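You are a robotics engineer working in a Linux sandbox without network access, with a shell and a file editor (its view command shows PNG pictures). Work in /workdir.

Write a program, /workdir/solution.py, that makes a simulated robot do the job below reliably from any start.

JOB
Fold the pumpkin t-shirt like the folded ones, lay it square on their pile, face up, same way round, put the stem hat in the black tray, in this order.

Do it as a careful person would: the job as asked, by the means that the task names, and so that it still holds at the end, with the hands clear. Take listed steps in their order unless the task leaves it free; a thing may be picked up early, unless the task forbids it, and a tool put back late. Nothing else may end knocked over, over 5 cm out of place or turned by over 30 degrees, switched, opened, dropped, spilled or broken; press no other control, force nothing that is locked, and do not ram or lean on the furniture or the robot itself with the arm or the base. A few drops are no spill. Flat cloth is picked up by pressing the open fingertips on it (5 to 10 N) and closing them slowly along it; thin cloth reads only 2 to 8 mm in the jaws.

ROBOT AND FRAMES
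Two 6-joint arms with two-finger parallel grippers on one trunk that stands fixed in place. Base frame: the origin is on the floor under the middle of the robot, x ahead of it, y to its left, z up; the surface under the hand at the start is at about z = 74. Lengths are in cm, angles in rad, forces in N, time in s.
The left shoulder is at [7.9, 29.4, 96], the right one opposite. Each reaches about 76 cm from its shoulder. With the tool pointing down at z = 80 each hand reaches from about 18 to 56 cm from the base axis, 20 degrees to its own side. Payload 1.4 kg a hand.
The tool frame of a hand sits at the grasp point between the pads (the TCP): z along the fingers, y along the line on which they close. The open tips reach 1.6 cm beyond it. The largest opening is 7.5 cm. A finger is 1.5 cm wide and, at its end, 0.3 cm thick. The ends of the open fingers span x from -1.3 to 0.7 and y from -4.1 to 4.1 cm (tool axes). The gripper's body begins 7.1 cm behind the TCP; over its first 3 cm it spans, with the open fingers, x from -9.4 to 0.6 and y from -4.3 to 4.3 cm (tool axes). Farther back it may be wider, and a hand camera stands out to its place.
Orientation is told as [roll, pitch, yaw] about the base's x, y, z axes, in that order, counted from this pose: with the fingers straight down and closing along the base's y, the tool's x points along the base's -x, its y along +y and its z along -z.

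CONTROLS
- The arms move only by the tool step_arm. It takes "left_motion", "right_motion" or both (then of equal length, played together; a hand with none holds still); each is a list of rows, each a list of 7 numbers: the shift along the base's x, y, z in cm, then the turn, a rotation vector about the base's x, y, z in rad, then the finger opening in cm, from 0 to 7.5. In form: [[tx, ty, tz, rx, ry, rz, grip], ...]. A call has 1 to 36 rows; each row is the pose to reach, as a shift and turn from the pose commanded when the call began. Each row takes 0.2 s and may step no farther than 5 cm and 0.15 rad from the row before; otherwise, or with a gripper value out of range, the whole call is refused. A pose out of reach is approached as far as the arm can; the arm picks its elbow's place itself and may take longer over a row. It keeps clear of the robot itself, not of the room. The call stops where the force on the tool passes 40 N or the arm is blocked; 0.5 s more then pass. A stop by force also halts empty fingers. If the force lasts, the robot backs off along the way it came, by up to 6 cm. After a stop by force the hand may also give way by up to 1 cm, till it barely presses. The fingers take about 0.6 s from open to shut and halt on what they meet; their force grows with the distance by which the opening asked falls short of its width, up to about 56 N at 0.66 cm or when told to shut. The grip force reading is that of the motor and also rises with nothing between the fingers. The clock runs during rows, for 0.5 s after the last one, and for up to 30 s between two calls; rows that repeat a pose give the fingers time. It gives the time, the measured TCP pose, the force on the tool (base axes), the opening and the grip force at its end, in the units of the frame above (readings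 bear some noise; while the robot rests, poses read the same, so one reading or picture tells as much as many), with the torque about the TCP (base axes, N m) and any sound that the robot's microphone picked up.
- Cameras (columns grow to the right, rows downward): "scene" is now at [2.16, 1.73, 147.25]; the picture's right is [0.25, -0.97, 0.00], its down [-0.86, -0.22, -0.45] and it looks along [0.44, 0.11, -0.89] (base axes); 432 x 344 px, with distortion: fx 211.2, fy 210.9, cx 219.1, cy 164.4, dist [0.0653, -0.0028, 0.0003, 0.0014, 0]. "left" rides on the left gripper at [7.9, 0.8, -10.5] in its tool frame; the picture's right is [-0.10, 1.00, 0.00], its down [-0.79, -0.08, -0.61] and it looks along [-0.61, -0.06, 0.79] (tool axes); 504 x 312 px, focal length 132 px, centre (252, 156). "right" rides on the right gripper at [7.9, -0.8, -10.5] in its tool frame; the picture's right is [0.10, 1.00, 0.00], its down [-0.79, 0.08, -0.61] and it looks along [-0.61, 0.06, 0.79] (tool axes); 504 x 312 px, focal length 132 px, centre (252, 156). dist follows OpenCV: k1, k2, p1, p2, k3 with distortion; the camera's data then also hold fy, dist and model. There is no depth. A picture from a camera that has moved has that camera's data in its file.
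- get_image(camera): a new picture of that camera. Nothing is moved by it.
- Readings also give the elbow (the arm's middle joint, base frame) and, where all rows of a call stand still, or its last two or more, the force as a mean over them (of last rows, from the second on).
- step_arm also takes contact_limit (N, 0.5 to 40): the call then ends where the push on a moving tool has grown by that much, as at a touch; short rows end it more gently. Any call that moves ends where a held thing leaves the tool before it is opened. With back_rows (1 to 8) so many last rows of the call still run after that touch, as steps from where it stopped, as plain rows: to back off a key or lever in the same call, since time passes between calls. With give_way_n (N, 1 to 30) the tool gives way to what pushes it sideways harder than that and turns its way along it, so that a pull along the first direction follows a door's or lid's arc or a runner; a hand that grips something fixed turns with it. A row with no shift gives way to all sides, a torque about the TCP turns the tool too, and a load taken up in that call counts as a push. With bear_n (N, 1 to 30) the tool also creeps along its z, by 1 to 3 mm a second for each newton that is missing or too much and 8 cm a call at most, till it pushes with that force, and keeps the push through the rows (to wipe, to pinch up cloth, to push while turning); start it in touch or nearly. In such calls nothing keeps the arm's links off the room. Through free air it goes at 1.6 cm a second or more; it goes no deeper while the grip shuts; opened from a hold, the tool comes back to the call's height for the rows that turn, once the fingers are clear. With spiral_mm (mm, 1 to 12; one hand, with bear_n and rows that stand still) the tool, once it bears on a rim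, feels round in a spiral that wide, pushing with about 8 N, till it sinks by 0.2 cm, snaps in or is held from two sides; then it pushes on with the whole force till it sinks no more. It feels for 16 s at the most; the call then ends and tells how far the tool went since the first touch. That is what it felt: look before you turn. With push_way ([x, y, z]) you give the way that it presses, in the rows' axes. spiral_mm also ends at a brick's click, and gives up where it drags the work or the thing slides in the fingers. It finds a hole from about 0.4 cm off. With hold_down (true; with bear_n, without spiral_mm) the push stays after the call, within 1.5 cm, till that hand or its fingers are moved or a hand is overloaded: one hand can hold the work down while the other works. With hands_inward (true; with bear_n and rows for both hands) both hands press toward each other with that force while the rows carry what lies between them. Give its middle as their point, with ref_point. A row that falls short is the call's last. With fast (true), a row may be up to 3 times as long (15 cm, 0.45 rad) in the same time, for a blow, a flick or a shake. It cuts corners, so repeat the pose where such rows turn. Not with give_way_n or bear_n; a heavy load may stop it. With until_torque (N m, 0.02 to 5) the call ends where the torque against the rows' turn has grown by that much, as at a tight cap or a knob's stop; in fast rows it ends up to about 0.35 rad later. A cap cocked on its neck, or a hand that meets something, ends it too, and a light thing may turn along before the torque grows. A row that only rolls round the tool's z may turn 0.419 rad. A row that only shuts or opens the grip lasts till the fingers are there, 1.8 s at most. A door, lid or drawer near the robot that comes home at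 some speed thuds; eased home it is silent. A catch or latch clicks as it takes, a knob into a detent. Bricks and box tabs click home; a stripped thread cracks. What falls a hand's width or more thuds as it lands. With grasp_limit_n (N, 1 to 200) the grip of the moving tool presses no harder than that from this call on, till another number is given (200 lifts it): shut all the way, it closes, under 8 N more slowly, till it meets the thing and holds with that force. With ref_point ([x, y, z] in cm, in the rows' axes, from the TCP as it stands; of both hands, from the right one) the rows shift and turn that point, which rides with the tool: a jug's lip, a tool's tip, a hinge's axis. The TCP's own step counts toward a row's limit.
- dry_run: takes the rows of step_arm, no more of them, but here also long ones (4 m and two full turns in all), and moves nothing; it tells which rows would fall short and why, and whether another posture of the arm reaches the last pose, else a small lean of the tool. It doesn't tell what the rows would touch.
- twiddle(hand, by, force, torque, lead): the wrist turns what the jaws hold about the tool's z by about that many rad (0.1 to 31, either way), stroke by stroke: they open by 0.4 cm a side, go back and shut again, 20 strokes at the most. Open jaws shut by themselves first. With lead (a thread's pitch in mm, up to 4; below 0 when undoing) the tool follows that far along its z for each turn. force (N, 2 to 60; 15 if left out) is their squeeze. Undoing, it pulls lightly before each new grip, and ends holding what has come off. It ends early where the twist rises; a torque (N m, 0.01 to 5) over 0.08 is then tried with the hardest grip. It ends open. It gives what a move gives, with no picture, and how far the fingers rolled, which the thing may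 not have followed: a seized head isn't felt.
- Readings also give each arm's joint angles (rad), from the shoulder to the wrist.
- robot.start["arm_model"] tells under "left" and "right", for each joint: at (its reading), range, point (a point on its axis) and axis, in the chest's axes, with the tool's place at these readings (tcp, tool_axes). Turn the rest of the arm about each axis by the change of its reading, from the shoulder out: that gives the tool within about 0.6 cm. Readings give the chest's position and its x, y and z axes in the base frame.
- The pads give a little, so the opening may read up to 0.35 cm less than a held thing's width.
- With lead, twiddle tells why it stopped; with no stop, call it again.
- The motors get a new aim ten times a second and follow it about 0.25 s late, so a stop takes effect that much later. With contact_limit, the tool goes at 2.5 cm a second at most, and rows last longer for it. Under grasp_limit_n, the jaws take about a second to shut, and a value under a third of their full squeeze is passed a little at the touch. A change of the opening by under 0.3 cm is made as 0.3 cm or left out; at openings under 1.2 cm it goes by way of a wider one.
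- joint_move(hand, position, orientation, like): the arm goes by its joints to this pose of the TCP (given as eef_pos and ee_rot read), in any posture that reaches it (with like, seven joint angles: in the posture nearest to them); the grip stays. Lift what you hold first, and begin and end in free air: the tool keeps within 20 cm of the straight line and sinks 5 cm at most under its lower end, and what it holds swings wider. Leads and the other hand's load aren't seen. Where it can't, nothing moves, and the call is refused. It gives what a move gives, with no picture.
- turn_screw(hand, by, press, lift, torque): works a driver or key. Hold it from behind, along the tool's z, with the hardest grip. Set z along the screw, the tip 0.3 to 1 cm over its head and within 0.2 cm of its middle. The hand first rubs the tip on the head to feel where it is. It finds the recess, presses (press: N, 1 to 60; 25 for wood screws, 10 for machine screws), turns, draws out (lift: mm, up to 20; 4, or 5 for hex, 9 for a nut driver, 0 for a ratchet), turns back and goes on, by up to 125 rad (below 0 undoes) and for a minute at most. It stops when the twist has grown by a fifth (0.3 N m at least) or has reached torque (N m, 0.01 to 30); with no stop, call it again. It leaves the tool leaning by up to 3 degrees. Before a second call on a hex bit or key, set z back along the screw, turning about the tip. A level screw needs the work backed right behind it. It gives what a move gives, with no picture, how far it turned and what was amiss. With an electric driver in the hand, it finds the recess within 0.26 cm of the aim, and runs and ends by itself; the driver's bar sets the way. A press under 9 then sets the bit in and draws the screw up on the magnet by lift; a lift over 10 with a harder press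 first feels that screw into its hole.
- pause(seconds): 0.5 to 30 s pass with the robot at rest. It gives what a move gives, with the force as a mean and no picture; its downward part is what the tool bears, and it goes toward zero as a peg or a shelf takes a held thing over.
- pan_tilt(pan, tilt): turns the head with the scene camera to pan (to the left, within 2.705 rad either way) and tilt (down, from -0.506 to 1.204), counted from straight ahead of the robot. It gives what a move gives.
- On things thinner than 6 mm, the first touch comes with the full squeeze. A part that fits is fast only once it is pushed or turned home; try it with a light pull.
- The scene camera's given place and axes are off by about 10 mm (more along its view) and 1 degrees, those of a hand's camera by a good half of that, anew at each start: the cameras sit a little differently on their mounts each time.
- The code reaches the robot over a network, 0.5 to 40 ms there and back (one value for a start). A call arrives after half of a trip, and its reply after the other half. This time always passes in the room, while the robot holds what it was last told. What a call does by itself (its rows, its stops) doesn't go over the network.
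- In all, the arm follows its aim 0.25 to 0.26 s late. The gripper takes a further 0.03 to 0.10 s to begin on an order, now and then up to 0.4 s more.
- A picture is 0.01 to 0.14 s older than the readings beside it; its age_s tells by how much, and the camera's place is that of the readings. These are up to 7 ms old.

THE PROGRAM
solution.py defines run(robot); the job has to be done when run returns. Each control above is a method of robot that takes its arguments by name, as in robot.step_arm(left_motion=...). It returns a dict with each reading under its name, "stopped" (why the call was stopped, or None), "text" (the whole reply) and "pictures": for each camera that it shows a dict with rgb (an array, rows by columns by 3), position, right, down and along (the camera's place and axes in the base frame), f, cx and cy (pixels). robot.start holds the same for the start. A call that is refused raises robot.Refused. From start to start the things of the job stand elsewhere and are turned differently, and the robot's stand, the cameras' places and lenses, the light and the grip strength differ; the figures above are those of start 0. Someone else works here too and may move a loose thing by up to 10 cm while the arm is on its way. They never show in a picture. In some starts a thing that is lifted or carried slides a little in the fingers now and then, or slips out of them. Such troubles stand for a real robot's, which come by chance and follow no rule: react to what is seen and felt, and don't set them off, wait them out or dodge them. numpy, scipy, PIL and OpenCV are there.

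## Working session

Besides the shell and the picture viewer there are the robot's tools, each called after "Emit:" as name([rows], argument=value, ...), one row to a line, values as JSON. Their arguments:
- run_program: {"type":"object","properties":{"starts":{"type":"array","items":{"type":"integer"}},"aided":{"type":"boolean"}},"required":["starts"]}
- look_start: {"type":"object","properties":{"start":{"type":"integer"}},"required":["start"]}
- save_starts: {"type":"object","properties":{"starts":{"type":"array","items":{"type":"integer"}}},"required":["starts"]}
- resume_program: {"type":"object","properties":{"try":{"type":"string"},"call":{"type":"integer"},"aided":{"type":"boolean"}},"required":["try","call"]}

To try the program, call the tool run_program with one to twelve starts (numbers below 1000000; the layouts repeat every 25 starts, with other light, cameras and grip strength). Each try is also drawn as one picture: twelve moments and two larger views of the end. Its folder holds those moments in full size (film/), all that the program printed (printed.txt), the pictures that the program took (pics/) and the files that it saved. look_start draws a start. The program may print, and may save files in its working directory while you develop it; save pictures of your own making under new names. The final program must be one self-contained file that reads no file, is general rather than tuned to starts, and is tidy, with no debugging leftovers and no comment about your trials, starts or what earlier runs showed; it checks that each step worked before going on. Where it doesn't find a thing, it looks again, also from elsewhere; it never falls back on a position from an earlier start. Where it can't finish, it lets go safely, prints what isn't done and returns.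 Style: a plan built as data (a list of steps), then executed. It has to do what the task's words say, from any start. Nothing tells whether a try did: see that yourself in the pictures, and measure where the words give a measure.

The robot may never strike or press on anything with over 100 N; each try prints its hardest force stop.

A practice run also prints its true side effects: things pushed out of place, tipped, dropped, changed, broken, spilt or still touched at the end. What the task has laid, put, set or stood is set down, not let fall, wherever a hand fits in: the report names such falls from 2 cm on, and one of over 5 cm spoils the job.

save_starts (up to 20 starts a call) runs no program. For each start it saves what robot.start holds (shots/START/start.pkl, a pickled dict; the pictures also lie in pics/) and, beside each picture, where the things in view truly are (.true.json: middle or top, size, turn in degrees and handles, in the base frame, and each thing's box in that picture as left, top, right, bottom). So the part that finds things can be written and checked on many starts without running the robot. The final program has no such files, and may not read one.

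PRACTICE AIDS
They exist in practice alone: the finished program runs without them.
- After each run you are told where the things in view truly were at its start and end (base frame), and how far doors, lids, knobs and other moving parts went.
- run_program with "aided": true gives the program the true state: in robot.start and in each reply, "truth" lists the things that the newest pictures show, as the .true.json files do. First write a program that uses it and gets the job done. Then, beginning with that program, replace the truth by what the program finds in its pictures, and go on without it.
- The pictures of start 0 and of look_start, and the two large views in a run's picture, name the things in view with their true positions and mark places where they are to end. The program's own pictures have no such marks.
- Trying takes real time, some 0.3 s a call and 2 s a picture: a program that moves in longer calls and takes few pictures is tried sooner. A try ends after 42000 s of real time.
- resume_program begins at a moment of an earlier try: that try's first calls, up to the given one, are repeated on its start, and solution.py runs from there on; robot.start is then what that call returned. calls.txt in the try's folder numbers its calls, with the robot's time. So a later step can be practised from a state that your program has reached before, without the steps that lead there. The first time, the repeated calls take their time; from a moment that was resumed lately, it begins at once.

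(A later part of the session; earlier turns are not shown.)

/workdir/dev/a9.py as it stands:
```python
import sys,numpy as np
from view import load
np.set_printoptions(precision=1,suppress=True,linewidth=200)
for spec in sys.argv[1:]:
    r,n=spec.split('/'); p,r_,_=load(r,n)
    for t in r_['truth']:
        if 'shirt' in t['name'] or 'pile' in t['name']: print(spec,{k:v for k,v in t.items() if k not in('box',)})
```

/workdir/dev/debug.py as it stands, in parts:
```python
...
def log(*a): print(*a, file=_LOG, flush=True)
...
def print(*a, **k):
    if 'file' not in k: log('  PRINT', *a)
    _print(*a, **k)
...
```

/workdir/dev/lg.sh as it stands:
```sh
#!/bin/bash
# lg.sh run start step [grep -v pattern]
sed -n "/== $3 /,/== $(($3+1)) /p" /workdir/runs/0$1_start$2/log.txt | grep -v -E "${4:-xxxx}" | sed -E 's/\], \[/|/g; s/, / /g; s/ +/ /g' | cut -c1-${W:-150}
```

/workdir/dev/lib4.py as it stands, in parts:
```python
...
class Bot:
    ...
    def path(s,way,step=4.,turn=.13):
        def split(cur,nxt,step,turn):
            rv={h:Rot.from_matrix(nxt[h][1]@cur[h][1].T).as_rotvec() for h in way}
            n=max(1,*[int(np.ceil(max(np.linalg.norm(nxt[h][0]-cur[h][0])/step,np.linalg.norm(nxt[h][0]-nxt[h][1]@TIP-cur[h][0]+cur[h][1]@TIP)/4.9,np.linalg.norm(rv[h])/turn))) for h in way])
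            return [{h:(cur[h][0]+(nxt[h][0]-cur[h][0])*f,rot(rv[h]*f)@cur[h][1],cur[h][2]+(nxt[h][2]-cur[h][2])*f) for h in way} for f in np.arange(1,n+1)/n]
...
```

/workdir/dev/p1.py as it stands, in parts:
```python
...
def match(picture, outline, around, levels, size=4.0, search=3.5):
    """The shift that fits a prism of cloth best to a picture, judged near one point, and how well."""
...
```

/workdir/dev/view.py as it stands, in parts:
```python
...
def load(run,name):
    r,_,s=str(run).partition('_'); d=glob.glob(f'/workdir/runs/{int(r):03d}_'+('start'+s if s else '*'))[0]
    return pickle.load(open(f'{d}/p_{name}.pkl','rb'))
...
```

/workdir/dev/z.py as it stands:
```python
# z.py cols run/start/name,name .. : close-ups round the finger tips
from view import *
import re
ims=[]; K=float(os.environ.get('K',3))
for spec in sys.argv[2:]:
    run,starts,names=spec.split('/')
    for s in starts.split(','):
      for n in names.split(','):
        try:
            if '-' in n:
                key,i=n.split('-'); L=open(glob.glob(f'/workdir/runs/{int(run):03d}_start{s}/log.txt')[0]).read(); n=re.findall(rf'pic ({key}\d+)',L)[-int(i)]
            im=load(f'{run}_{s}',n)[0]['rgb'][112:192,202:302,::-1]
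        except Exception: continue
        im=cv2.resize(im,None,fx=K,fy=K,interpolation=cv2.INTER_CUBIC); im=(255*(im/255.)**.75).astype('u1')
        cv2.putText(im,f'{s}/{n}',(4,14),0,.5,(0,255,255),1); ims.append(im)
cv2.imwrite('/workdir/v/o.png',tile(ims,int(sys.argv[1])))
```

```bash
cd /workdir/dev; K=2.8 python3 z.py 6 24/100,102,103,104,106,107,108,110,111/9l2,9r2; for s in 100 102 103 104 106 107 108 110 111; do echo "#### $s"; W=190 ./lg.sh 24 $s 9 "rise|park|match" | grep -E "pinch_up|widen|take_edge" | head -9| sed -E 's/\[[0-9]+\] //; s/F\[[^]]*\] //g' | cut -c1-130; done
```

```text
#### 100
168 pinch_up l[37. 17.2 75.1][6 -34 -87] o0.31/56 r[37.6 8.3 75. ][-7 -35 100] o0.0/41 
170 pinch_up r[37.1 7.5 76.1][-3 -32 98] o5.54/0 
176 pinch_up r[37.7 9.1 75.2][-7 -35 100] o0.14/26 
 > take_edge [11.12 4.92 -6.25]
 > widen 3.4
185 widen_grip l[41.3 16.8 75.5][30 -32 -100] o0.5/11 r[41.6 9.5 75.1][-31 -33 113] o0.24/56 
 > widen 4.7
193 widen_grip l[45.6 17.7 76.2][49 -25 -108] o0.46/56 r[45.2 8.9 75.1][-48 -26 120] o0.24/56 
#### 102
148 pinch_up l[37.7 16.3 75. ][6 -34 -93] o0.22/46 r[36.8 6.8 75.7][-6 -35 94] o0.06/24 
150 pinch_up r[36.5 6.2 77.1][-4 -32 92] o5.52/0 
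157 pinch_up r[37.3 7.4 75.8][-6 -36 94] o0.15/48 
 > take_edge [11.92 5.69 -6.02]
 > widen 3.4
165 widen_grip l[41.3 16.5 75.2][29 -32 -106] o0.59/6 r[40.9 8. 76.6][-29 -34 106] o0.25/51 
 > widen 4.7
174 widen_grip l[45.1 17.3 75.4][49 -24 -115] o0.81/16 r[45.1 8.2 77.2][-50 -27 115] o0.74/10 
#### 103
151 pinch_up l[34.7 11.7 75.2][5 -34 -93] o0.0/40 r[33.7 2.5 75.6][-6 -35 94] o0.19/53 
153 pinch_up l[34.5 12.4 76.7][3 -33 -92] o5.54/0 
159 pinch_up l[34.8 11.9 75.3][6 -34 -93] o0.0/44 
161 pinch_up l[34.5 12.5 76.8][3 -33 -92] o5.51/0 
167 pinch_up l[35. 11.8 75.3][6 -34 -93] o0.0/1 
169 pinch_up l[34.7 12.4 76.8][3 -33 -92] o5.54/0 
175 pinch_up l[35.3 11.9 75.2][5 -35 -93] o0.19/11 
177 pinch_up l[34.6 12.3 76.5][3 -33 -92] o5.53/0 
201 pinch_up l[34.3 10.7 75.2][6 -34 -93] o0.0/25 r[34. 1.7 75.6][-5 -35 94] o0.2/58 
#### 104
161 pinch_up l[35.3 9.4 74.6][7 -35 -102] o0.3/53 r[35.2 -0.5 73.4][-6 -35 86] o0.11/53 
 > take_edge [12.89 5.44 -5.73]
 > widen 3.4
169 widen_grip l[38.9 8.5 74.2][30 -31 -114] o0.59/10 r[39. -0. 73.5][-29 -33 98] o0.6/8 
207 pinch_up l[49.2 2.2 74.1][0 -33 -97] o0.0/41 r[43.4 -6.3 73.5][-4 -34 88] o0.0/41 
209 pinch_up l[49.1 2.5 76.4][3 -32 -99] o5.46/0 r[43.7 -6.8 75.7][-7 -33 90] o5.45/0 
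228 pinch_up l[57.7 -7.2 69.5][16 -36 -106] o0.0/37 r[50. -2.8 73.5][-5 -34 90] o0.0/41 
230 pinch_up l[59.1 -6.8 78.1][25 -37 -110] o5.46/0 r[46.6 -1.6 75.2][2 -33 88] o5.52/0 
#### 106
163 pinch_up l[34.5 18.8 74.7][5 -34 -89] o0.0/39 r[35. 10.2 75.6][-7 -36 98] o0.0/13 
165 pinch_up l[34.5 19.6 76.3][4 -33 -88] o5.52/0 r[34.7 9. 76.4][-3 -32 96] o5.55/0 
178 pinch_up l[34.7 20.2 74.9][5 -34 -89] o0.0/1 r[35. 11.3 75.6][-7 -36 98] o0.22/37 
180 pinch_up l[34.7 21. 76.5][3 -34 -88] o5.52/0 
186 pinch_up l[34.8 20.4 74.9][4 -34 -89] o0.34/36 
 > take_edge [12.08 7.1 -5.96]
 > widen 3.4
194 widen_grip l[38.4 20.5 75.4][29 -32 -102] o0.47/15 r[38.4 12.1 75.8][-29 -33 110] o0.28/50 
 > widen 4.7
#### 107
161 pinch_up l[34.7 29.7 74.9][5 -33 -92] o0.04/35 r[33.3 20.7 76.5][-6 -36 95] o0.07/38 
163 pinch_up l[34.8 30.3 76.4][3 -34 -90] o5.5/0 r[32.9 20. 78. ][-4 -32 93] o5.52/0 
172 pinch_up l[34.9 30.7 74.8][5 -34 -91] o0.18/42 r[33.6 21. 76.5][-6 -36 95] o0.18/43 
 > take_edge [12.76 5.74 -5.01]
 > widen 3.8115621219577083
181 widen_grip l[38.5 30.9 75.2][28 -31 -105] o0.22/57 r[37.3 22.5 76.8][-29 -34 107] o0.33/58 
 > widen 5.111562121957708
190 widen_grip l[42.9 32.1 75.6][48 -23 -114] o0.4/55 r[41.2 22.8 77. ][-49 -27 115] o0.42/41 
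#### 108
127 pinch_up l[36.6 14.8 74.6][6 -35 -92] o0.55/8 r[37.2 6.5 74.7][-7 -36 96] o0.44/9 
 > take_edge [11.3 5.22 -5.89]
 > widen 3.4
136 widen_grip l[40.5 15.1 74.5][30 -31 -104] o0.7/11 r[41.2 7.2 74.9][-31 -34 109] o0.63/16 
#### 110
128 pinch_up l[35.5 14.9 74.5][6 -34 -95] o0.24/55 r[34.7 5.5 74.6][-7 -36 92] o0.27/55 
 > take_edge [12.44 6.12 -6.59]
 > widen 3.4853784616617354
136 widen_grip l[39.3 14.6 74.8][29 -31 -108] o0.48/10 r[38.3 6.1 74.7][-29 -33 103] o0.65/16 
#### 111
142 pinch_up l[35.1 11.4 75.3][6 -34 -87] o0.0/8 r[36.4 2. 75.2][-6 -35 100] o0.0/37 
144 pinch_up l[34.6 12.7 76.8][3 -33 -86] o5.45/0 r[36.3 1.4 76.5][-4 -32 98] o5.45/0 
152 pinch_up l[36. 10.4 75.5][6 -35 -88] o0.17/41 r[37.1 1.3 75.3][-6 -35 100] o0.17/44 
 > take_edge [12.18 6.6 -7.14]
 > widen 3.866318038001898
160 widen_grip l[40.1 11. 75.9][30 -32 -100] o0.64/28 r[41.2 2.5 75.8][-30 -33 112] o0.67/14 
```

View /workdir/v/o.png

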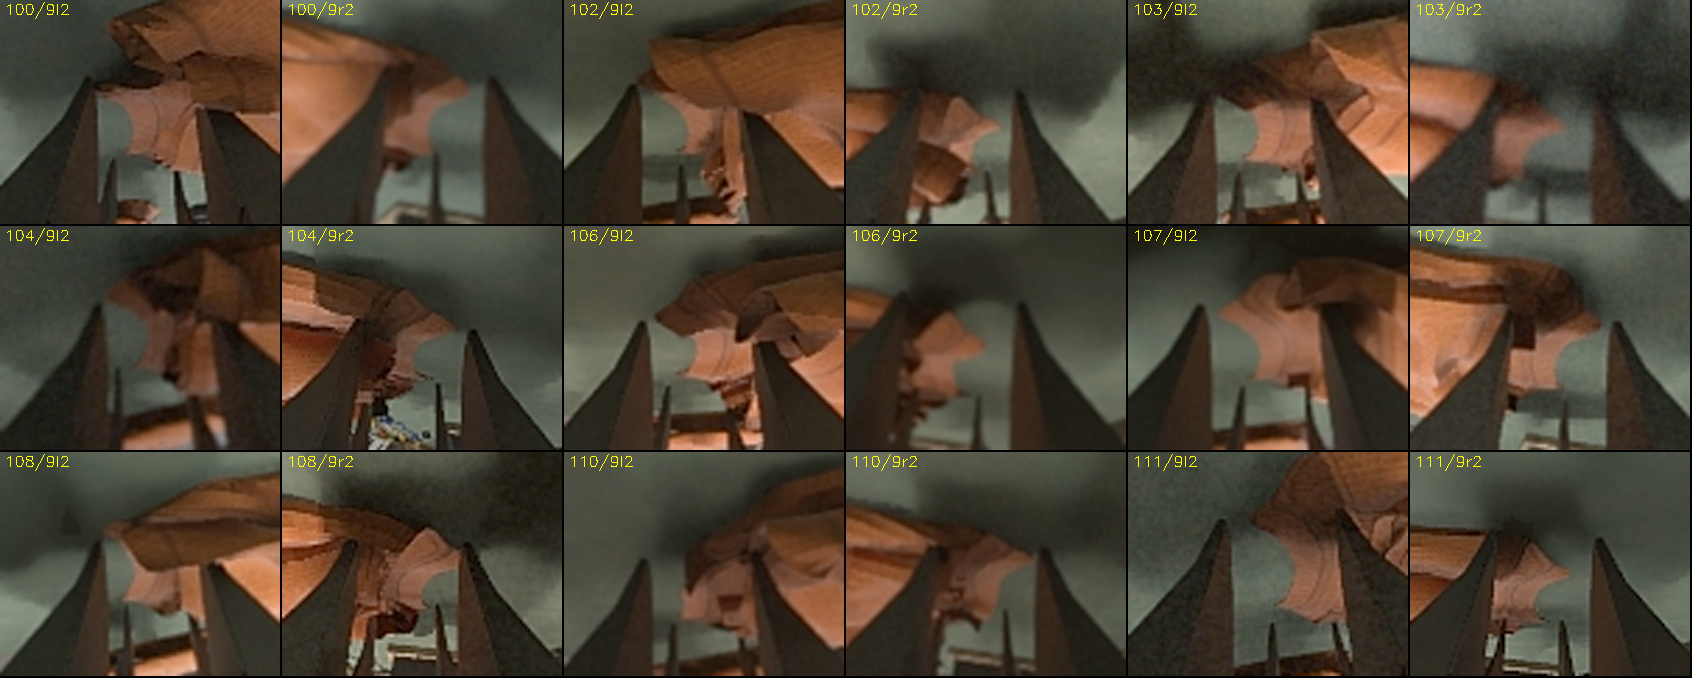

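```bash
cd /workdir/dev; for s in 103 106 108 110 111; do echo "#### $s"; W=200 ./lg.sh 24 $s 9 "rise|park|match" | grep -B3 -A3 " release" | head -7 | sed -E 's/\[[0-9]+\] //; s/F\[[^]]*\] //g' | cut -c1-150; python3 a9.py 24_$s/S9 | cut -c1-330; done
```

```text
#### 103
245 carry l[32.7 -21.2 86.1][-4 -35 -87] o0.36/58 r[33.3 -32.8 84.4][5 -34 86] o0.39/58 
246 carry l[36.4 -21.3 81.9][-9 -40 -84] o0.36/58 r[36.9 -32.8 81. ][9 -34 84] o0.39/58 
247 pic 9l25 [[29.6 -16.9 81.1|38.5 -28.7 81.2|36.4 -25.9 78.8|34.4 -26.0 78.5]] [35.4 -26.9 82.6] 83.5
248 release l[38.6 -18.5 85.4][-9 -40 -84] o2.47/0 r[39.7 -35. 85.8][9 -33 84] o2.47/0 
249 pic 9l26 [[29.0 -16.9 80.7|40.1 -28.4 78.7|36.4 -25.9 79.1|34.5 -26.0 78.7]] [41.7 -26.6 80.0] 82.9
250 let_fall l[35.7 -12.3 88.8][-9 -40 -84] o2.47/0 r[36.8 -41. 88.5][13 -32 77] o2.47/0 
252 pic 9s2 [[29.0 -16.9 80.7|40.1 -28.4 78.7|36.4 -25.9 79.1|34.5 -26.0 78.7]] [41.7 -26.6 79.9] 82.9
24_103/S9 {'name': 'pumpkin t-shirt', 'centre': [32.8, -27.2, 79.9], 'corners': [[39.6, -19.6, 80.2], [25.4, -21.0, 79.9], [25.9, -35.6, 78.7], [41.7, -33.5, 80.5]], 'top_z': 82.9, 'own_corners': [[29.0, -16.9, 80.7], [40.1, -28.4, 78.7], [36.4, -25.9, 79.1], [34.5, -26.0, 78.7]], 'lies_open': 0.24, 'neck': [41.7, -26.6, 79.9]}
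24_103/S9 {'name': 'folded pumpkin t-shirt', 'centre': [33.3, -25.8, 77.0], 'size': [18.0, 19.9, 2.0], 'yaw': -90.0, 'tilt': 0, 'foot_top_z': [76.0, 78.1]}
24_103/S9 {'name': 'folded pumpkin t-shirt', 'centre': [33.9, -26.4, 75.0], 'size': [18.0, 19.9, 2.0], 'yaw': -92.0, 'tilt': 0, 'foot_top_z': [73.7, 76.2]}
#### 106
213 carry l[32.6 -10.1 85.4][-5 -33 -84] o0.4/50 r[32.4 -21.9 84.2][5 -33 91] o0.37/50 
214 carry l[36.2 -10.1 81.7][-8 -33 -82] o0.4/50 r[36.4 -21.9 80.9][9 -33 88] o0.37/51 
215 pic 9l14 [[36.2 -5.9 83.5|36.7 -22.5 81.5|35.1 -14.5 79.4|35.9 -11.3 80.3]] [35.8 -14.6 83.9] 85.9
216 release l[38.3 -7.5 85.7][-10 -32 -81] o2.48/0 r[38.9 -23.8 85.5][11 -33 87] o2.45/0 
217 pic 9l15 [[40.6 -6.2 79.9|39.1 -22.4 81.0|35.1 -14.4 79.5|35.7 -11.1 80.3]] [39.3 -14.0 81.3] 83.3
218 let_fall l[35. -1.7 89.2][-10 -32 -81] o2.48/0 r[36.4 -29.9 88.8][10 -33 87] o2.45/0 
220 pic 9s1 [[40.6 -6.2 79.9|39.1 -22.4 81.0|35.1 -14.4 79.5|35.7 -11.1 80.3]] [39.3 -14.0 81.2] 83.3
24_106/S9 {'name': 'pumpkin t-shirt', 'centre': [31.9, -15.1, 79.7], 'corners': [[40.6, -5.6, 79.1], [22.7, -8.2, 78.9], [25.5, -24.7, 79.2], [39.6, -21.9, 81.7]], 'top_z': 83.3, 'own_corners': [[40.6, -6.2, 79.9], [39.1, -22.4, 81.0], [35.1, -14.4, 79.5], [35.7, -11.1, 80.3]], 'lies_open': 0.27, 'neck': [39.3, -14.0, 81.2]}
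24_106/S9 {'name': 'folded pumpkin t-shirt', 'centre': [33.1, -16.1, 77.0], 'size': [18.0, 19.9, 2.0], 'yaw': -88.0, 'tilt': 0, 'foot_top_z': [76.0, 78.1]}
24_106/S9 {'name': 'folded pumpkin t-shirt', 'centre': [33.8, -16.7, 75.0], 'size': [18.0, 19.9, 2.0], 'yaw': -90.0, 'tilt': 0, 'foot_top_z': [73.7, 76.2]}
#### 108
147 carry l[32.8 -14.3 85.6][-5 -34 -85] o0.67/10 r[34.4 -24.7 84.4][6 -34 89] o0.44/50 
148 carry l[36.8 -14.5 81.6][-8 -34 -84] o0.67/10 r[38.5 -24.6 80.9][10 -34 86] o0.44/50 
149 pic 9l7 [[36.8 -13.2 83.7|38.9 -23.0 81.4|34.5 -14.6 79.8|29.3 -22.1 79.0]] [36.0 -18.0 82.2] 84.3
150 release l[39. -11.7 85.6][-10 -32 -83] o2.48/0 r[41.1 -26.7 85.3][10 -33 86] o2.52/0 
151 pic 9l8 [[43.4 -13.7 78.8|40.4 -21.8 78.7|34.7 -14.3 79.6|29.2 -22.1 79.0]] [39.5 -17.2 80.4] 83.5
152 let_fall l[35.7 -5.8 88.9][-10 -32 -83] o2.48/0 r[38.4 -32.9 88.5][10 -33 86] o2.52/0 
154 pic 9s1 [[43.4 -13.7 78.8|40.4 -21.8 78.7|34.7 -14.3 79.6|29.2 -22.1 79.0]] [39.5 -17.2 80.3] 83.5
24_108/S9 {'name': 'pumpkin t-shirt', 'centre': [33.0, -19.5, 79.9], 'corners': [[43.4, -10.5, 77.1], [24.2, -14.9, 81.6], [29.3, -28.5, 79.1], [42.8, -23.8, 80.0]], 'top_z': 83.5, 'own_corners': [[43.4, -13.7, 78.8], [40.4, -21.8, 78.7], [34.7, -14.3, 79.6], [29.2, -22.1, 79.0]], 'lies_open': 0.24, 'neck': [39.5, -17.2, 80.3]}
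24_108/S9 {'name': 'folded pumpkin t-shirt', 'centre': [33.4, -19.4, 77.0], 'size': [18.0, 19.9, 2.0], 'yaw': -85.0, 'tilt': 0, 'foot_top_z': [76.0, 78.1]}
24_108/S9 {'name': 'folded pumpkin t-shirt', 'centre': [34.1, -19.8, 75.0], 'size': [18.0, 19.9, 2.0], 'yaw': -87.0, 'tilt': 0, 'foot_top_z': [73.7, 76.2]}
#### 110
147 carry l[32.3 -14. 85.7][-5 -34 -86] o0.48/9 r[32.7 -25.6 84.4][5 -34 88] o0.48/55 
148 carry l[36.2 -14.5 81.5][-9 -34 -85] o0.48/8 r[36.3 -25.9 80.8][10 -34 86] o0.48/55 
149 pic 9l8 [[36.0 -16.1 81.8|35.5 -23.6 81.3|31.8 -16.7 79.3|30.7 -16.3 79.5]] [35.3 -20.8 81.8] 84.2
150 release l[38.6 -11.9 85.7][-10 -32 -84] o2.45/0 r[38.9 -28.1 85.3][11 -33 85] o2.48/0 
151 pic 9l9 [[38.4 -15.9 80.1|41.6 -22.4 80.3|31.8 -16.8 79.3|30.6 -16.3 79.6]] [38.3 -20.3 80.7] 83.1
152 let_fall l[35.6 -5.9 89.2][-10 -32 -84] o2.45/0 r[36.4 -34.4 88.4][10 -33 85] o2.48/0 
154 pic 9s1 [[38.4 -15.9 80.1|41.6 -22.4 80.3|31.8 -16.8 79.3|30.6 -16.3 79.6]] [38.3 -20.3 80.7] 83.1
24_110/S9 {'name': 'pumpkin t-shirt', 'centre': [31.2, -20.0, 79.7], 'corners': [[39.6, -9.5, 79.5], [21.7, -15.1, 80.2], [27.5, -29.6, 77.9], [42.4, -25.2, 78.7]], 'top_z': 83.1, 'own_corners': [[38.4, -15.9, 80.1], [41.6, -22.4, 80.3], [31.8, -16.8, 79.3], [30.6, -16.3, 79.6]], 'lies_open': 0.28, 'neck': [38.3, -20.3, 80.7]}
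24_110/S9 {'name': 'folded pumpkin t-shirt', 'centre': [32.7, -19.5, 77.0], 'size': [18.0, 19.9, 2.0], 'yaw': -89.0, 'tilt': 0, 'foot_top_z': [76.0, 78.1]}
24_110/S9 {'name': 'folded pumpkin t-shirt', 'centre': [33.4, -20.2, 75.0], 'size': [18.0, 19.9, 2.0], 'yaw': -92.0, 'tilt': 0, 'foot_top_z': [73.7, 76.2]}
#### 111
171 carry l[31.9 -18.8 85.8][-4 -34 -83] o0.61/28 r[33. -31.1 84.3][5 -33 91] o0.61/10 
172 carry l[34.7 -18.8 81.8][-8 -34 -81] o0.61/28 r[36.5 -30.7 81.1][9 -33 89] o0.61/12 
173 pic 9l10 [[34.9 -20.1 83.2|38.3 -20.7 79.2|36.8 -22.9 81.2|36.9 -26.8 78.6]] [32.4 -25.3 83.5] 84.8
174 release l[36.8 -16.6 85.8][-9 -33 -81] o2.49/0 r[39.2 -32.6 85.8][9 -33 89] o2.49/0 
175 pic 9l11 [[40.6 -16.6 80.1|38.7 -19.8 78.6|37.7 -20.4 80.4|37.4 -24.8 78.7]] [39.8 -19.6 79.8] 82.6
176 let_fall l[33.5 -10.5 89.3][-9 -33 -80] o2.49/0 r[36.7 -38.6 88.6][13 -32 81] o2.49/0 
178 pic 9s1 [[40.6 -16.6 80.1|38.7 -19.8 78.6|37.7 -20.4 80.4|37.3 -24.8 78.7]] [39.8 -19.6 79.8] 82.6
24_111/S9 {'name': 'pumpkin t-shirt', 'centre': [33.3, -22.0, 79.9], 'corners': [[39.3, -12.0, 78.2], [23.4, -18.3, 78.8], [28.9, -31.4, 78.9], [43.3, -27.7, 78.6]], 'top_z': 82.6, 'own_corners': [[40.6, -16.6, 80.1], [38.7, -19.8, 78.6], [37.7, -20.4, 80.4], [37.3, -24.8, 78.7]], 'lies_open': 0.23, 'neck': [39.8, -19.6, 79.8]}
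24_111/S9 {'name': 'folded pumpkin t-shirt', 'centre': [32.9, -23.2, 77.0], 'size': [18.0, 19.9, 2.0], 'yaw': -85.0, 'tilt': 0, 'foot_top_z': [76.0, 78.1]}
24_111/S9 {'name': 'folded pumpkin t-shirt', 'centre': [33.6, -23.7, 75.0], 'size': [18.0, 19.9, 2.0], 'yaw': -88.0, 'tilt': 0, 'foot_top_z': [73.7, 76.2]}
```

```bash
cd /workdir/dev; K=12 python3 fin.py 5 24/103,106,108,110,111; cat fin.py | head -40
```

```text
# fin.py cols run/starts [name]: laid shirt from the scene camera, drawn at its own height, with the pile's true outline
from view import *
ims=[]; name=sys.argv[3] if len(sys.argv)>3 else 'S9'
for spec in sys.argv[2].split('+'):
  run,starts=spec.split('/')
  if '-' in starts: a,b=starts.split('-'); starts=','.join(map(str,range(int(a),int(b)+1)))
  for s in starts.split(','):
    try: p,r,_=load(f'{run}_{s}',name)
    except Exception: continue
    P=[t for t in r['truth'] if t['name'].startswith('folded')][0]; T=[t for t in r['truth'] if t['name']=='pumpkin t-shirt'][0]; c=P['centre']; k=float(os.environ.get('K',9))
    x=(int(c[0]-15),int(c[0]+15)); y=(int(c[1]-14),int(c[1]+14)); im=cv2.convertScaleAbs(top(p,z=79.8,s=k,x=x,y=y,grid=False),alpha=1.2)
    a=np.radians(P['yaw']+90); u=np.array([np.cos(a),np.sin(a)]); v=np.array([-u[1],u[0]]); px=lambda q:(int((y[1]-q[1])*k),int((x[1]-q[0])*k))
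    cv2.polylines(im,[np.array([px(c[:2]+i*9.95*u+j*9*v) for i,j in((1,1),(1,-1),(-1,-1),(-1,1))])],True,(255,255,255),1)
    for q in T['corners']: cv2.circle(im,px(q),3,(0,255,0),-1)
    for q in T['own_corners']+[T['neck']]: cv2.circle(im,px(q),2,(255,0,0),-1)
    cv2.putText(im,f"{s} top{T['top_z']} o{T['lies_open']}",(2,12),0,.45,(0,255,255),1); ims.append(im)
cv2.imwrite('/workdir/v/o.png',tile(ims,int(sys.argv[1])))
```

View /workdir/v/o.png

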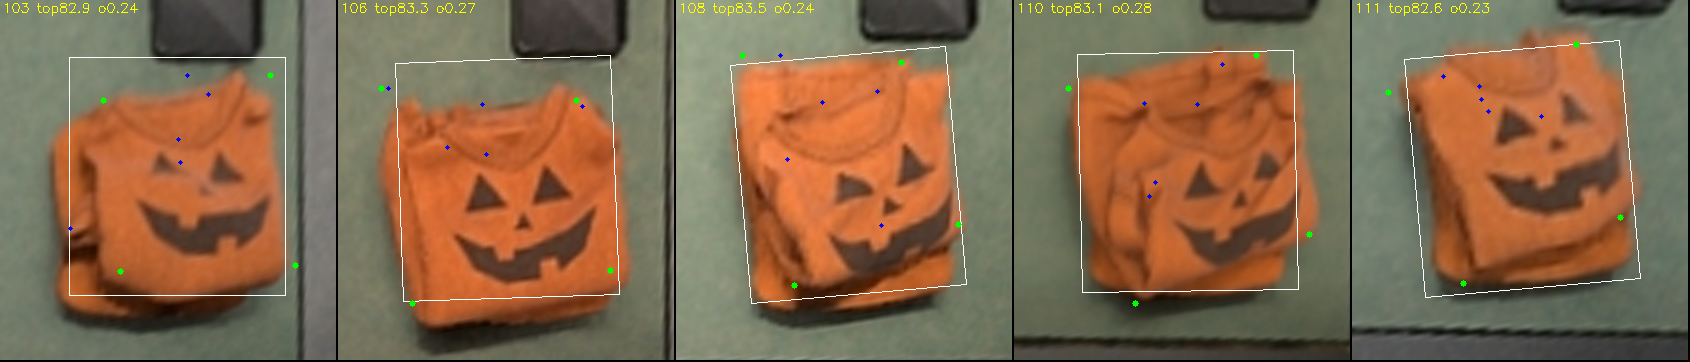

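```bash
cd /workdir/dev; cat > a10.py <<'EOF'
from view import *
import re
for d in sorted(glob.glob('/workdir/runs/0[12][1359]_start*')+glob.glob('/workdir/runs/024_start*')):
    out=[]
    for f in sorted(glob.glob(d+'/p_*.pkl'),key=os.path.getmtime):
        n=os.path.basename(f)[2:-4]
        if re.match(r'\d',n) or not n[0].isupper(): continue
        try: r=pickle.load(open(f,'rb'))[1]
        except Exception: continue
        T=[t for t in r.get('truth') or [] if t['name']=='pumpkin t-shirt']
        if T and 'top_z' in T[0]: out.append(f"{n}:{T[0]['top_z']}")
    if out and any(k in d for k in ('015','019','021','023','024')): print(d[-12:], ' '.join(out[-8:]))
EOF
python3 a10.py | cut -c1-130; ls /workdir/runs/024_start106/ | grep -v pkl; ls /workdir/runs/024_start106/film
```

```text
s/015_start0 B:76.6 P:76.6 X:78.9 T:78.2 Y:83.3
s/015_start1 B:76.3 P:76.3 X:77.8 T:77.6 U:77.4 Y:81.9
/015_start25 B:78.3 P:78.3 X:78.6 T:77.9 U:77.8 Y:84.7
/015_start26 B:77.0 P:76.9
/015_start30 B:78.0 D:77.1 P:77.1 X:77.4 T:77.7 Y:82.6
/015_start31 B:77.5 X:77.5 T:77.5 Y:82.2
/015_start32 B:76.6 P:76.5 X:78.4 T:77.8 Y:84.4
/015_start34 B:77.8 P:77.8 X:78.6 T:78.2 U:78.1
s/015_start5 B:77.5 P:77.5 X:78.5 T:78.0 Y:87.9
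s/015_start6 B:77.1 X:78.8 T:78.2 Y:83.3
s/015_start7 B:76.8 P:76.2 X:78.9 T:78.5 Y:83.8
s/015_start9 B:78.1 C:78.1 P:78.1 X:78.3 T:78.0 U:78.0
s/019_start0 T:78.2 Y:81.9
/021_start75 S0:74.8 S2:76.7 S3:77.4 S4:77.2 S6:79.2 S7:78.8 S8:78.8 S9:77.9
/021_start76 S0:74.8 S2:76.4 S3:76.9 S4:76.9 S6:78.3 S7:78.3 S8:78.3 S9:78.0
/021_start77 S0:74.8 S2:76.6 S3:79.0 S4:79.0 S6:79.5 S7:79.0 S8:79.0 S9:78.6
/021_start78 S0:74.8 S2:76.4 S3:77.8 S6:77.7
/021_start79 S0:74.8 S2:76.3 S3:76.8 S4:76.4 S6:78.2 S7:78.2 S8:78.2 S9:78.2
/021_start80 S0:74.8 S2:76.6 S3:77.9 S4:77.8 S6:78.5 S7:78.4 S8:78.4 S9:82.5
/021_start81 S2:76.4 S3:77.4 S4:77.5 S6:77.9 S7:77.7 S8:77.7 S9:81.6 S10:81.6
/021_start82 S0:74.8 S2:76.6 S3:76.7 S4:76.7 S6:79.0 S7:78.0 S8:78.0 S9:82.3
/021_start83 S0:74.8 S2:76.8 S3:78.5 S6:78.5
/021_start84 S0:74.8 S2:76.3 S3:77.3 S4:76.9 S6:78.5 S7:77.9 S8:77.9 S9:83.7
/021_start85 S0:74.8 S2:76.6 S3:80.1 S6:78.8 S7:78.3 S8:78.3 S9:82.9 S10:82.9
/021_start86 S0:74.8 S2:76.6 S3:76.9 S4:76.9 S6:76.9
/023_start82 S6:77.3 S7:77.3 S8:77.3 S9:82.3
024_start100 S3:78.9 S4:78.8 S5:78.7 S6:78.4 S7:78.2 S8:78.2 S9:84.6 S10:84.6
024_start101 S3:78.0 S4:77.8 S5:77.8 S6:78.9 S7:78.5 S8:78.5 S9:84.0 S10:84.0
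024_start102 S3:79.0 S4:78.7 S5:78.2 S6:78.7 S7:78.2 S8:78.2 S9:85.5 S10:85.5
024_start103 S2:77.5 S3:79.2 S5:78.6 S6:78.4 S7:77.9 S8:77.9 S9:82.9 S10:82.9
024_start104 S3:77.0 S4:77.1 S5:77.5 S6:78.5 S7:78.2 S8:78.2 S9:85.3 S10:85.3
024_start105 S2:76.7 S3:78.3 S4:78.3 S6:77.9 S7:77.6 S8:77.6 S9:83.2 S10:83.2
024_start106 S3:79.7 S4:79.7 S5:78.9 S6:78.8 S7:78.4 S8:78.4 S9:83.3 S10:83.3
024_start107 S3:77.6 S4:77.6 S5:77.6 S6:78.1 S7:77.8 S8:77.8 S9:82.4 S10:82.4
024_start108 S2:76.6 S3:79.7 S5:77.4 S6:78.7 S7:77.9 S8:77.9 S9:83.5 S10:83.5
024_start109 S0:74.8 S2:76.6 S3:78.2 S4:77.5 S6:77.5
024_start110 S2:77.6 S3:79.3 S5:79.0 S6:78.7 S7:78.3 S8:78.3 S9:83.1 S10:83.1
024_start111 S2:77.1 S3:77.1 S4:77.0 S6:78.3 S7:77.8 S8:77.8 S9:82.6 S10:82.6
calls.txt
film
film.png
log.txt
pics
printed.txt
solution.py
00_0s.png
01_21s.png
02_35s.png
03_70s.png
04_95s.png
05_123s.png
06_152s.png
07_187s.png
08_262s.png
09_301s.png
10_318s.png
11_329s.png
```

```bash
cd /workdir/dev; python3 -c "
import cv2
a=cv2.imread('/workdir/runs/024_start106/film.png');print(a.shape)
b=cv2.imread('/workdir/runs/024_start106/film/11_329s.png');print(b.shape)
h=a.shape[0]; cv2.imwrite('/workdir/v/o.png',a[int(h*.6):])"
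```

```text
(1000, 1280, 3)
(400, 640, 3)
```

View /workdir/v/o.png

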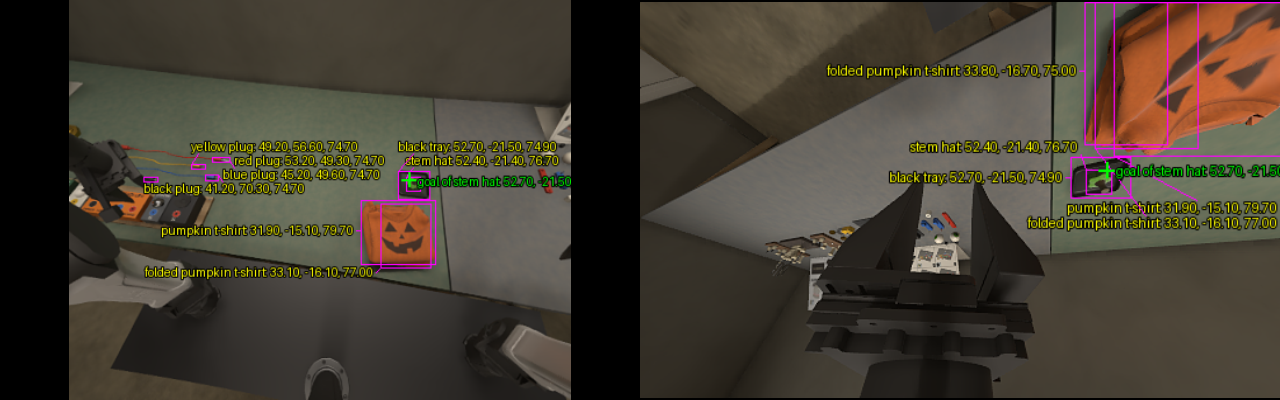

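```bash
cd /workdir/dev; K=10 python3 sv.py 6 24/S6/100,101,102,103,104,105,106,107,108,110,111
```

```text
(no output)
```

View /workdir/v/o.png

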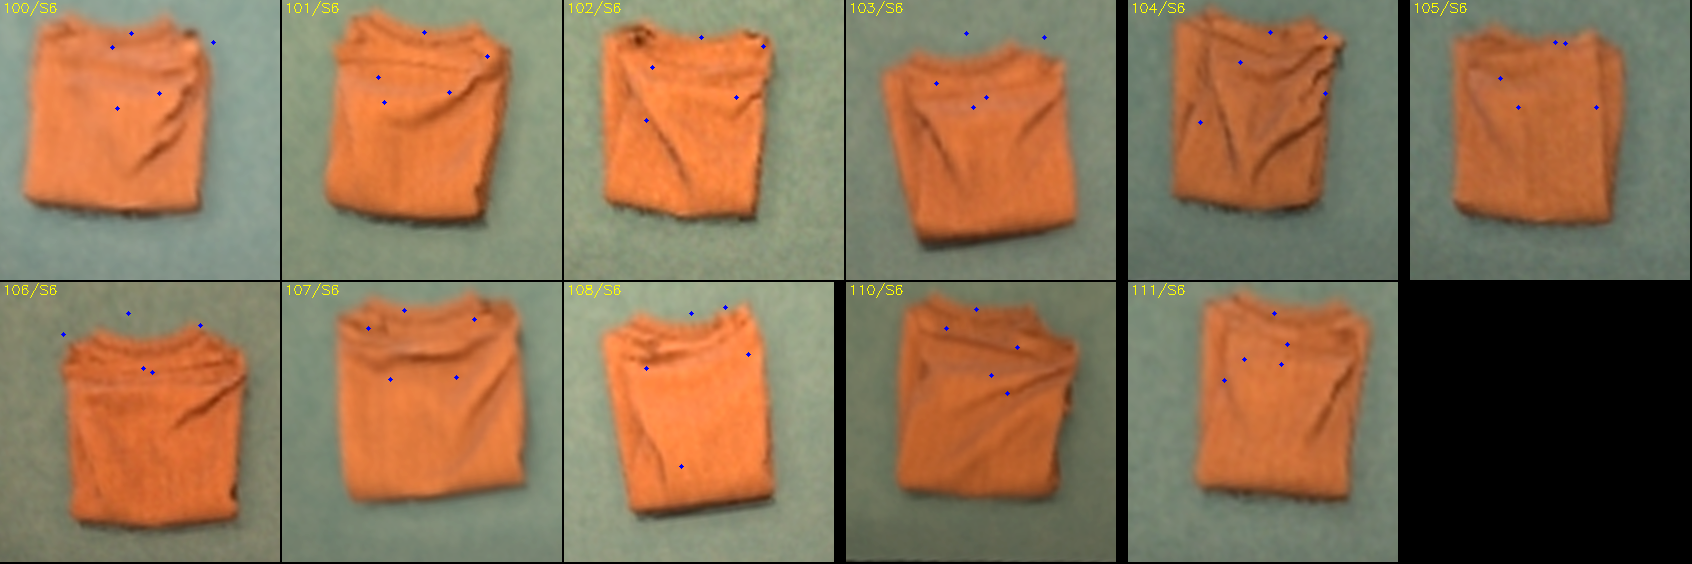

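```bash
cd /workdir/dev; for s in 103 106 111; do echo "#### $s"; W=170 ./lg.sh 24 $s 10 "rise|park|find_tray" | grep -v "pic 10s" | sed -E 's/\[[0-9]+\] //' | head -24 | cut -c1-110; done
```

```text
#### 103
== 10 put the hat in the tray (call 252) bias [ 2.1 -1.3]
 > find_hat [ 58.06 -18.52 74. ]
255 come r[61.1 -20. 89.2][-1 -27 11] F[-5 -1 -2] o7.02/0 
256 take_hat r[60.6 -19.7 88.4][-1 -26 11] F[2 1 0] o7.02/0 
257 pic 10r0 [60.7 -19.6 76.3] 0
 > find_hat [ 62.41 -18.38 74. ]
258 take_hat r[63.2 -18.4 81. ][-1 -29 11] F[-2 0 0] o7.02/0 
259 pic 10r1 [60.7 -19.6 76.3] 0
 > find_hat [ 61.59 -18.7 74. ]
260 take_hat r[61.9 -18.6 79.2][-1 -27 12] F[1 0 0] o7.02/0 
261 pic 10r2 [60.7 -19.6 76.3] 0
 > find_hat [ 61.54 -18.83 74. ]
262 take_hat r[62.5 -18.5 79.8][-1 -28 11] F[-3 -1 1] o7.02/0 
263 take_hat r[62.7 -18.5 77.6][-1 -29 11] F[0 0 0] o7.02/0 
264 take_hat r[62.9 -18.6 77.4][-1 -30 12] F[1 1 0] o0.0/30 
265 take_hat r[61.8 -18.8 78.9][-1 -27 12] F[0 0 -1] o0.0/30 
266 take_hat r[62.2 -18.7 79.7][-1 -28 12] F[2 0 0] o6.99/0 
267 take_hat r[62.9 -18.6 77.5][-1 -30 12] F[-1 0 0] o6.99/0 
268 take_hat r[62.6 -18.7 76.7][-1 -29 12] F[-2 0 0] o0.0/34 
269 take_hat r[62.1 -18.8 78.8][-1 -27 12] F[-2 -1 -1] o0.0/35 
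270 take_hat r[62.1 -18.7 79.3][-1 -27 12] F[-1 -1 0] o7.02/0 
 PRINT Trouble in 'put the hat in the tray': the fingers missed the hat
 > find_hat [ 56.89 -18.58 74. ]
275 come r[59.6 -19.9 88.6][-1 -24 11] F[-2 -1 -1] o7.0/0 
#### 106
== 10 put the hat in the tray (call 220) bias [ 2.5 -0.5]
 > find_hat [ 56.3 -10.4 74. ]
223 come r[59.1 -10.8 88.8][-1 -28 30] F[-4 -2 -1] o7.01/0 
224 take_hat r[59.5 -10.6 88.6][-1 -29 31] F[3 0 1] o7.01/0 
225 pic 10r0 [58.6 -9.2 76.3] 0
 > find_hat [59.35 -7.75 74. ]
226 take_hat r[59.9 -7.4 81.3][0 -28 23] F[-1 -1 0] o7.01/0 
227 pic 10r1 [58.6 -9.2 76.3] 0
 > find_hat [59.15 -8.1 74. ]
228 take_hat r[60.1 -7.5 78.9][0 -29 23] F[-1 -1 1] o7.01/0 
229 take_hat r[59.8 -7.8 76.7][0 -29 22] F[1 0 0] o7.01/0 
230 take_hat r[59.8 -8. 76.4][0 -29 23] F[0 0 0] o0.0/19 
231 take_hat r[59.2 -8.3 78.6][0 -27 23] F[-2 -1 -1] o0.0/19 
232 take_hat r[59.3 -8.2 78.9][0 -27 23] F[0 -1 0] o6.97/0 
233 take_hat r[60.3 -7.6 77. ][0 -28 23] F[-4 -2 1] o6.97/0 
234 take_hat r[60.4 -7.7 76.9][0 -28 23] F[-2 -2 0] o0.0/34 
235 take_hat r[59.6 -7.9 78.7][0 -26 23] F[1 0 -1] o0.0/33 
236 take_hat r[59.8 -7.9 79.2][0 -27 23] F[0 0 0] o7.01/0 
 PRINT Trouble in 'put the hat in the tray': the fingers missed the hat
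 > find_hat [ 54.75 -11. 74. ]
241 come r[57.7 -11.5 88.7][0 -25 20] F[-4 -2 -1] o6.97/0 
242 take_hat r[57.8 -11.2 89. ][0 -25 20] F[-2 0 -1] o6.97/0 
243 pic 10r2 [56.9 -9.7 76.3] 0
 > find_hat [57.68 -8.36 74. ]
#### 111
== 10 put the hat in the tray (call 178) bias [-1.5 -0.9]
 > find_hat [ 64.51 -20.51 74. ]
181 come r[63.8 -21.7 88.9][-1 -32 9] F[-5 -1 -2] o7.02/0 
182 take_hat r[63.8 -21.3 89.1][-1 -32 9] F[-3 0 0] o7.02/0 
183 pic 10r0 [63.7 -19.2 76.3] 0
 > find_hat [ 65.53 -18.68 74. ]
184 take_hat r[66.1 -18.6 80.9][-1 -34 11] F[-4 -1 0] o7.02/0 
185 pic 10r1 [63.7 -19.2 76.3] 0
 > find_hat [ 64.89 -18.04 74. ]
186 take_hat r[66.1 -17.8 80.9][-1 -34 11] F[-2 -1 1] o7.02/0 
187 pic 10r2 [63.7 -19.2 76.3] 0
 > find_hat [ 64.76 -18.07 74. ]
188 take_hat r[65.4 -17.9 77.8][-1 -33 11] F[2 1 0] o7.02/0 
189 take_hat r[65.8 -17.8 78. ][-1 -34 11] F[-2 -1 0] o7.02/0 
190 take_hat r[66.1 -17.8 78. ][-1 -35 11] F[0 0 1] o0.0/11 
191 take_hat r[65.5 -18. 79.6][-2 -33 11] F[-1 0 -2] o0.0/12 
192 take_hat r[65.6 -17.9 80.2][-1 -33 11] F[1 -1 -1] o7.02/0 
193 take_hat r[66.4 -17.8 77.9][-1 -35 11] F[0 0 1] o7.02/0 
194 take_hat r[66.1 -17.8 77.3][-1 -35 11] F[-2 0 0] o0.0/10 
195 take_hat r[65.7 -17.7 79.3][-1 -33 11] F[-2 0 0] o0.0/10 
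196 take_hat r[65.8 -17.7 79.4][-1 -33 11] F[0 0 0] o6.96/0 
 PRINT Trouble in 'put the hat in the tray': the fingers missed the hat
 > find_hat [ 63.86 -20.42 74. ]
201 come r[63.1 -21.7 89. ][-1 -31 9] F[-3 0 -1] o6.96/0 
```

```bash
cd /workdir/dev; cat > a11.py <<'EOF'
# hem corners before / in the grip / after the cross fold, relative to the nape and the tips
from view import *
import re
run=int(sys.argv[1])
for d in sorted(glob.glob(f'/workdir/runs/{run:03d}_start*')):
    s=d.split('start')[1]; L=open(d+'/log.txt').read()
    if '== 7' not in L and '> after' not in L.split('== 6')[-1]: continue
    sec=L.split('== 6')[1].split('== 7')[0]; N=re.findall(r'pic (6l\d+)',sec)
    if len(N)<6: continue
    def T(n):
        p,r,l=load(f'{run}_{s}',n); t=[t for t in r['truth'] if t['name']=='pumpkin t-shirt'][0]; return np.array(t['own_corners']),np.array(t['neck']),l
    try: c0,n0,_=T(N[0]); c1,n1,l=T(N[-2]); c2,n2,_=T('S6')
    except Exception as e: print(s,'x'); continue
    from scipy.spatial.transform import Rotation as R
    tip={h:np.array(l[h+'_eef_pos'])+R.from_euler('xyz',l[h+'_ee_rot']).as_matrix()@[0,0,-1.6] for h in('left','right')}
    f=lambda a:np.round(a,1).tolist()
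    box=re.findall(r'box \[.*?\] (\S+) \[(.*?)\]',sec)
    print(s,'before u',f(38.5+c0[:2,0]-n0[0]),'v',f(c0[:2,1]-n0[1]),'| held',f(c1[:2,0]-n1[0]),'z',f(c1[:2,2]),'tips R,L',f([tip['right'][0]-n1[0],tip['left'][0]-n1[0]]),f([tip['right'][2],tip['left'][2]]),'| after',f(c2[:2,0]-n2[0]),'nape moved',f(n2[0]-n1[0]),box[-1][1][:12] if box else '')
EOF
python3 a11.py 24
```

```text
100 before u [0.3, 1.8] v [-3.9, 5.5] | held [-5.7, -3.3] z [79.6, 78.0] tips R,L [-5.6, -3.5] [77.9, 76.9] | after [-0.8, -1.4] nape moved 0.0 18.75 17.45 
101 before u [0.9, 2.3] v [-2.2, 6.8] | held [-5.5, -4.9] z [79.0, 76.9] tips R,L [-4.8, -4.9] [77.4, 76.8] | after [-2.3, -4.4] nape moved 0.0 19.37 16.75 
102 before u [1.0, 2.6] v [-7.5, 3.5] | held [-4.6, -4.1] z [78.0, 76.2] tips R,L [-4.9, -4.2] [77.7, 76.9] | after [-0.9, -3.1] nape moved 0.0 18.27 16.19 
103 before u [1.2, 2.4] v [-8.9, 1.7] | held [-4.8, -5.0] z [78.4, 76.0] tips R,L [-4.9, -4.9] [77.3, 77.0] | after [-0.4, -5.0] nape moved 0.0 18.52 17.41 
104 before u [0.9, 2.8] v [-3.2, 5.0] | held [-5.5, -3.7] z [79.6, 76.2] tips R,L [-4.4, -3.9] [76.9, 76.8] | after [-0.6, -3.0] nape moved 0.0 18.75 15.62 
105 before u [1.0, 2.7] v [0.9, 5.9] | held [-1.9, -3.5] z [79.2, 75.7] tips R,L [-4.3, -3.5] [77.6, 76.8] | after [-0.2, -3.7] nape moved 0.0 18.65 16.6  
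106 before u [1.1, 1.9] v [-5.2, 6.8] | held [-4.6, -4.0] z [79.0, 78.0] tips R,L [-5.0, -3.9] [77.7, 76.8] | after [-1.3, -2.2] nape moved 0.0 19.01 17.19 
107 before u [0.7, 1.7] v [-5.7, 4.7] | held [-4.4, -4.1] z [78.3, 77.9] tips R,L [-5.1, -4.4] [77.8, 76.7] | after [-0.8, -1.7] nape moved 0.0 19.27 18.23 
108 before u [1.3, 3.2] v [-6.5, 2.7] | held [-5.2, -5.5] z [78.7, 75.6] tips R,L [-3.2, -4.9] [77.4, 76.8] | after [0.6, -5.5] nape moved 0.0 19.14 15.35 
109 before u [1.2, 2.4] v [0.7, 3.8] | held [-37.1, -35.9] z [75.8, 74.6] tips R,L [-35.4, -38.0] [76.1, 77.5] | after [-37.3, -35.9] nape moved 0.0 37.17 15.15 
110 before u [2.9, 2.0] v [3.9, 8.6] | held [-4.7, -4.2] z [77.2, 77.7] tips R,L [-6.1, -4.2] [77.0, 76.9] | after [-3.8, -1.9] nape moved 0.0 19.04 16.96 
111 before u [0.9, 2.2] v [-0.2, 4.1] | held [-4.3, -4.8] z [78.1, 76.5] tips R,L [-5.3, -3.8] [77.5, 77.1] | after [-3.2, -4.7] nape moved 0.0 19.29 15.88 
```

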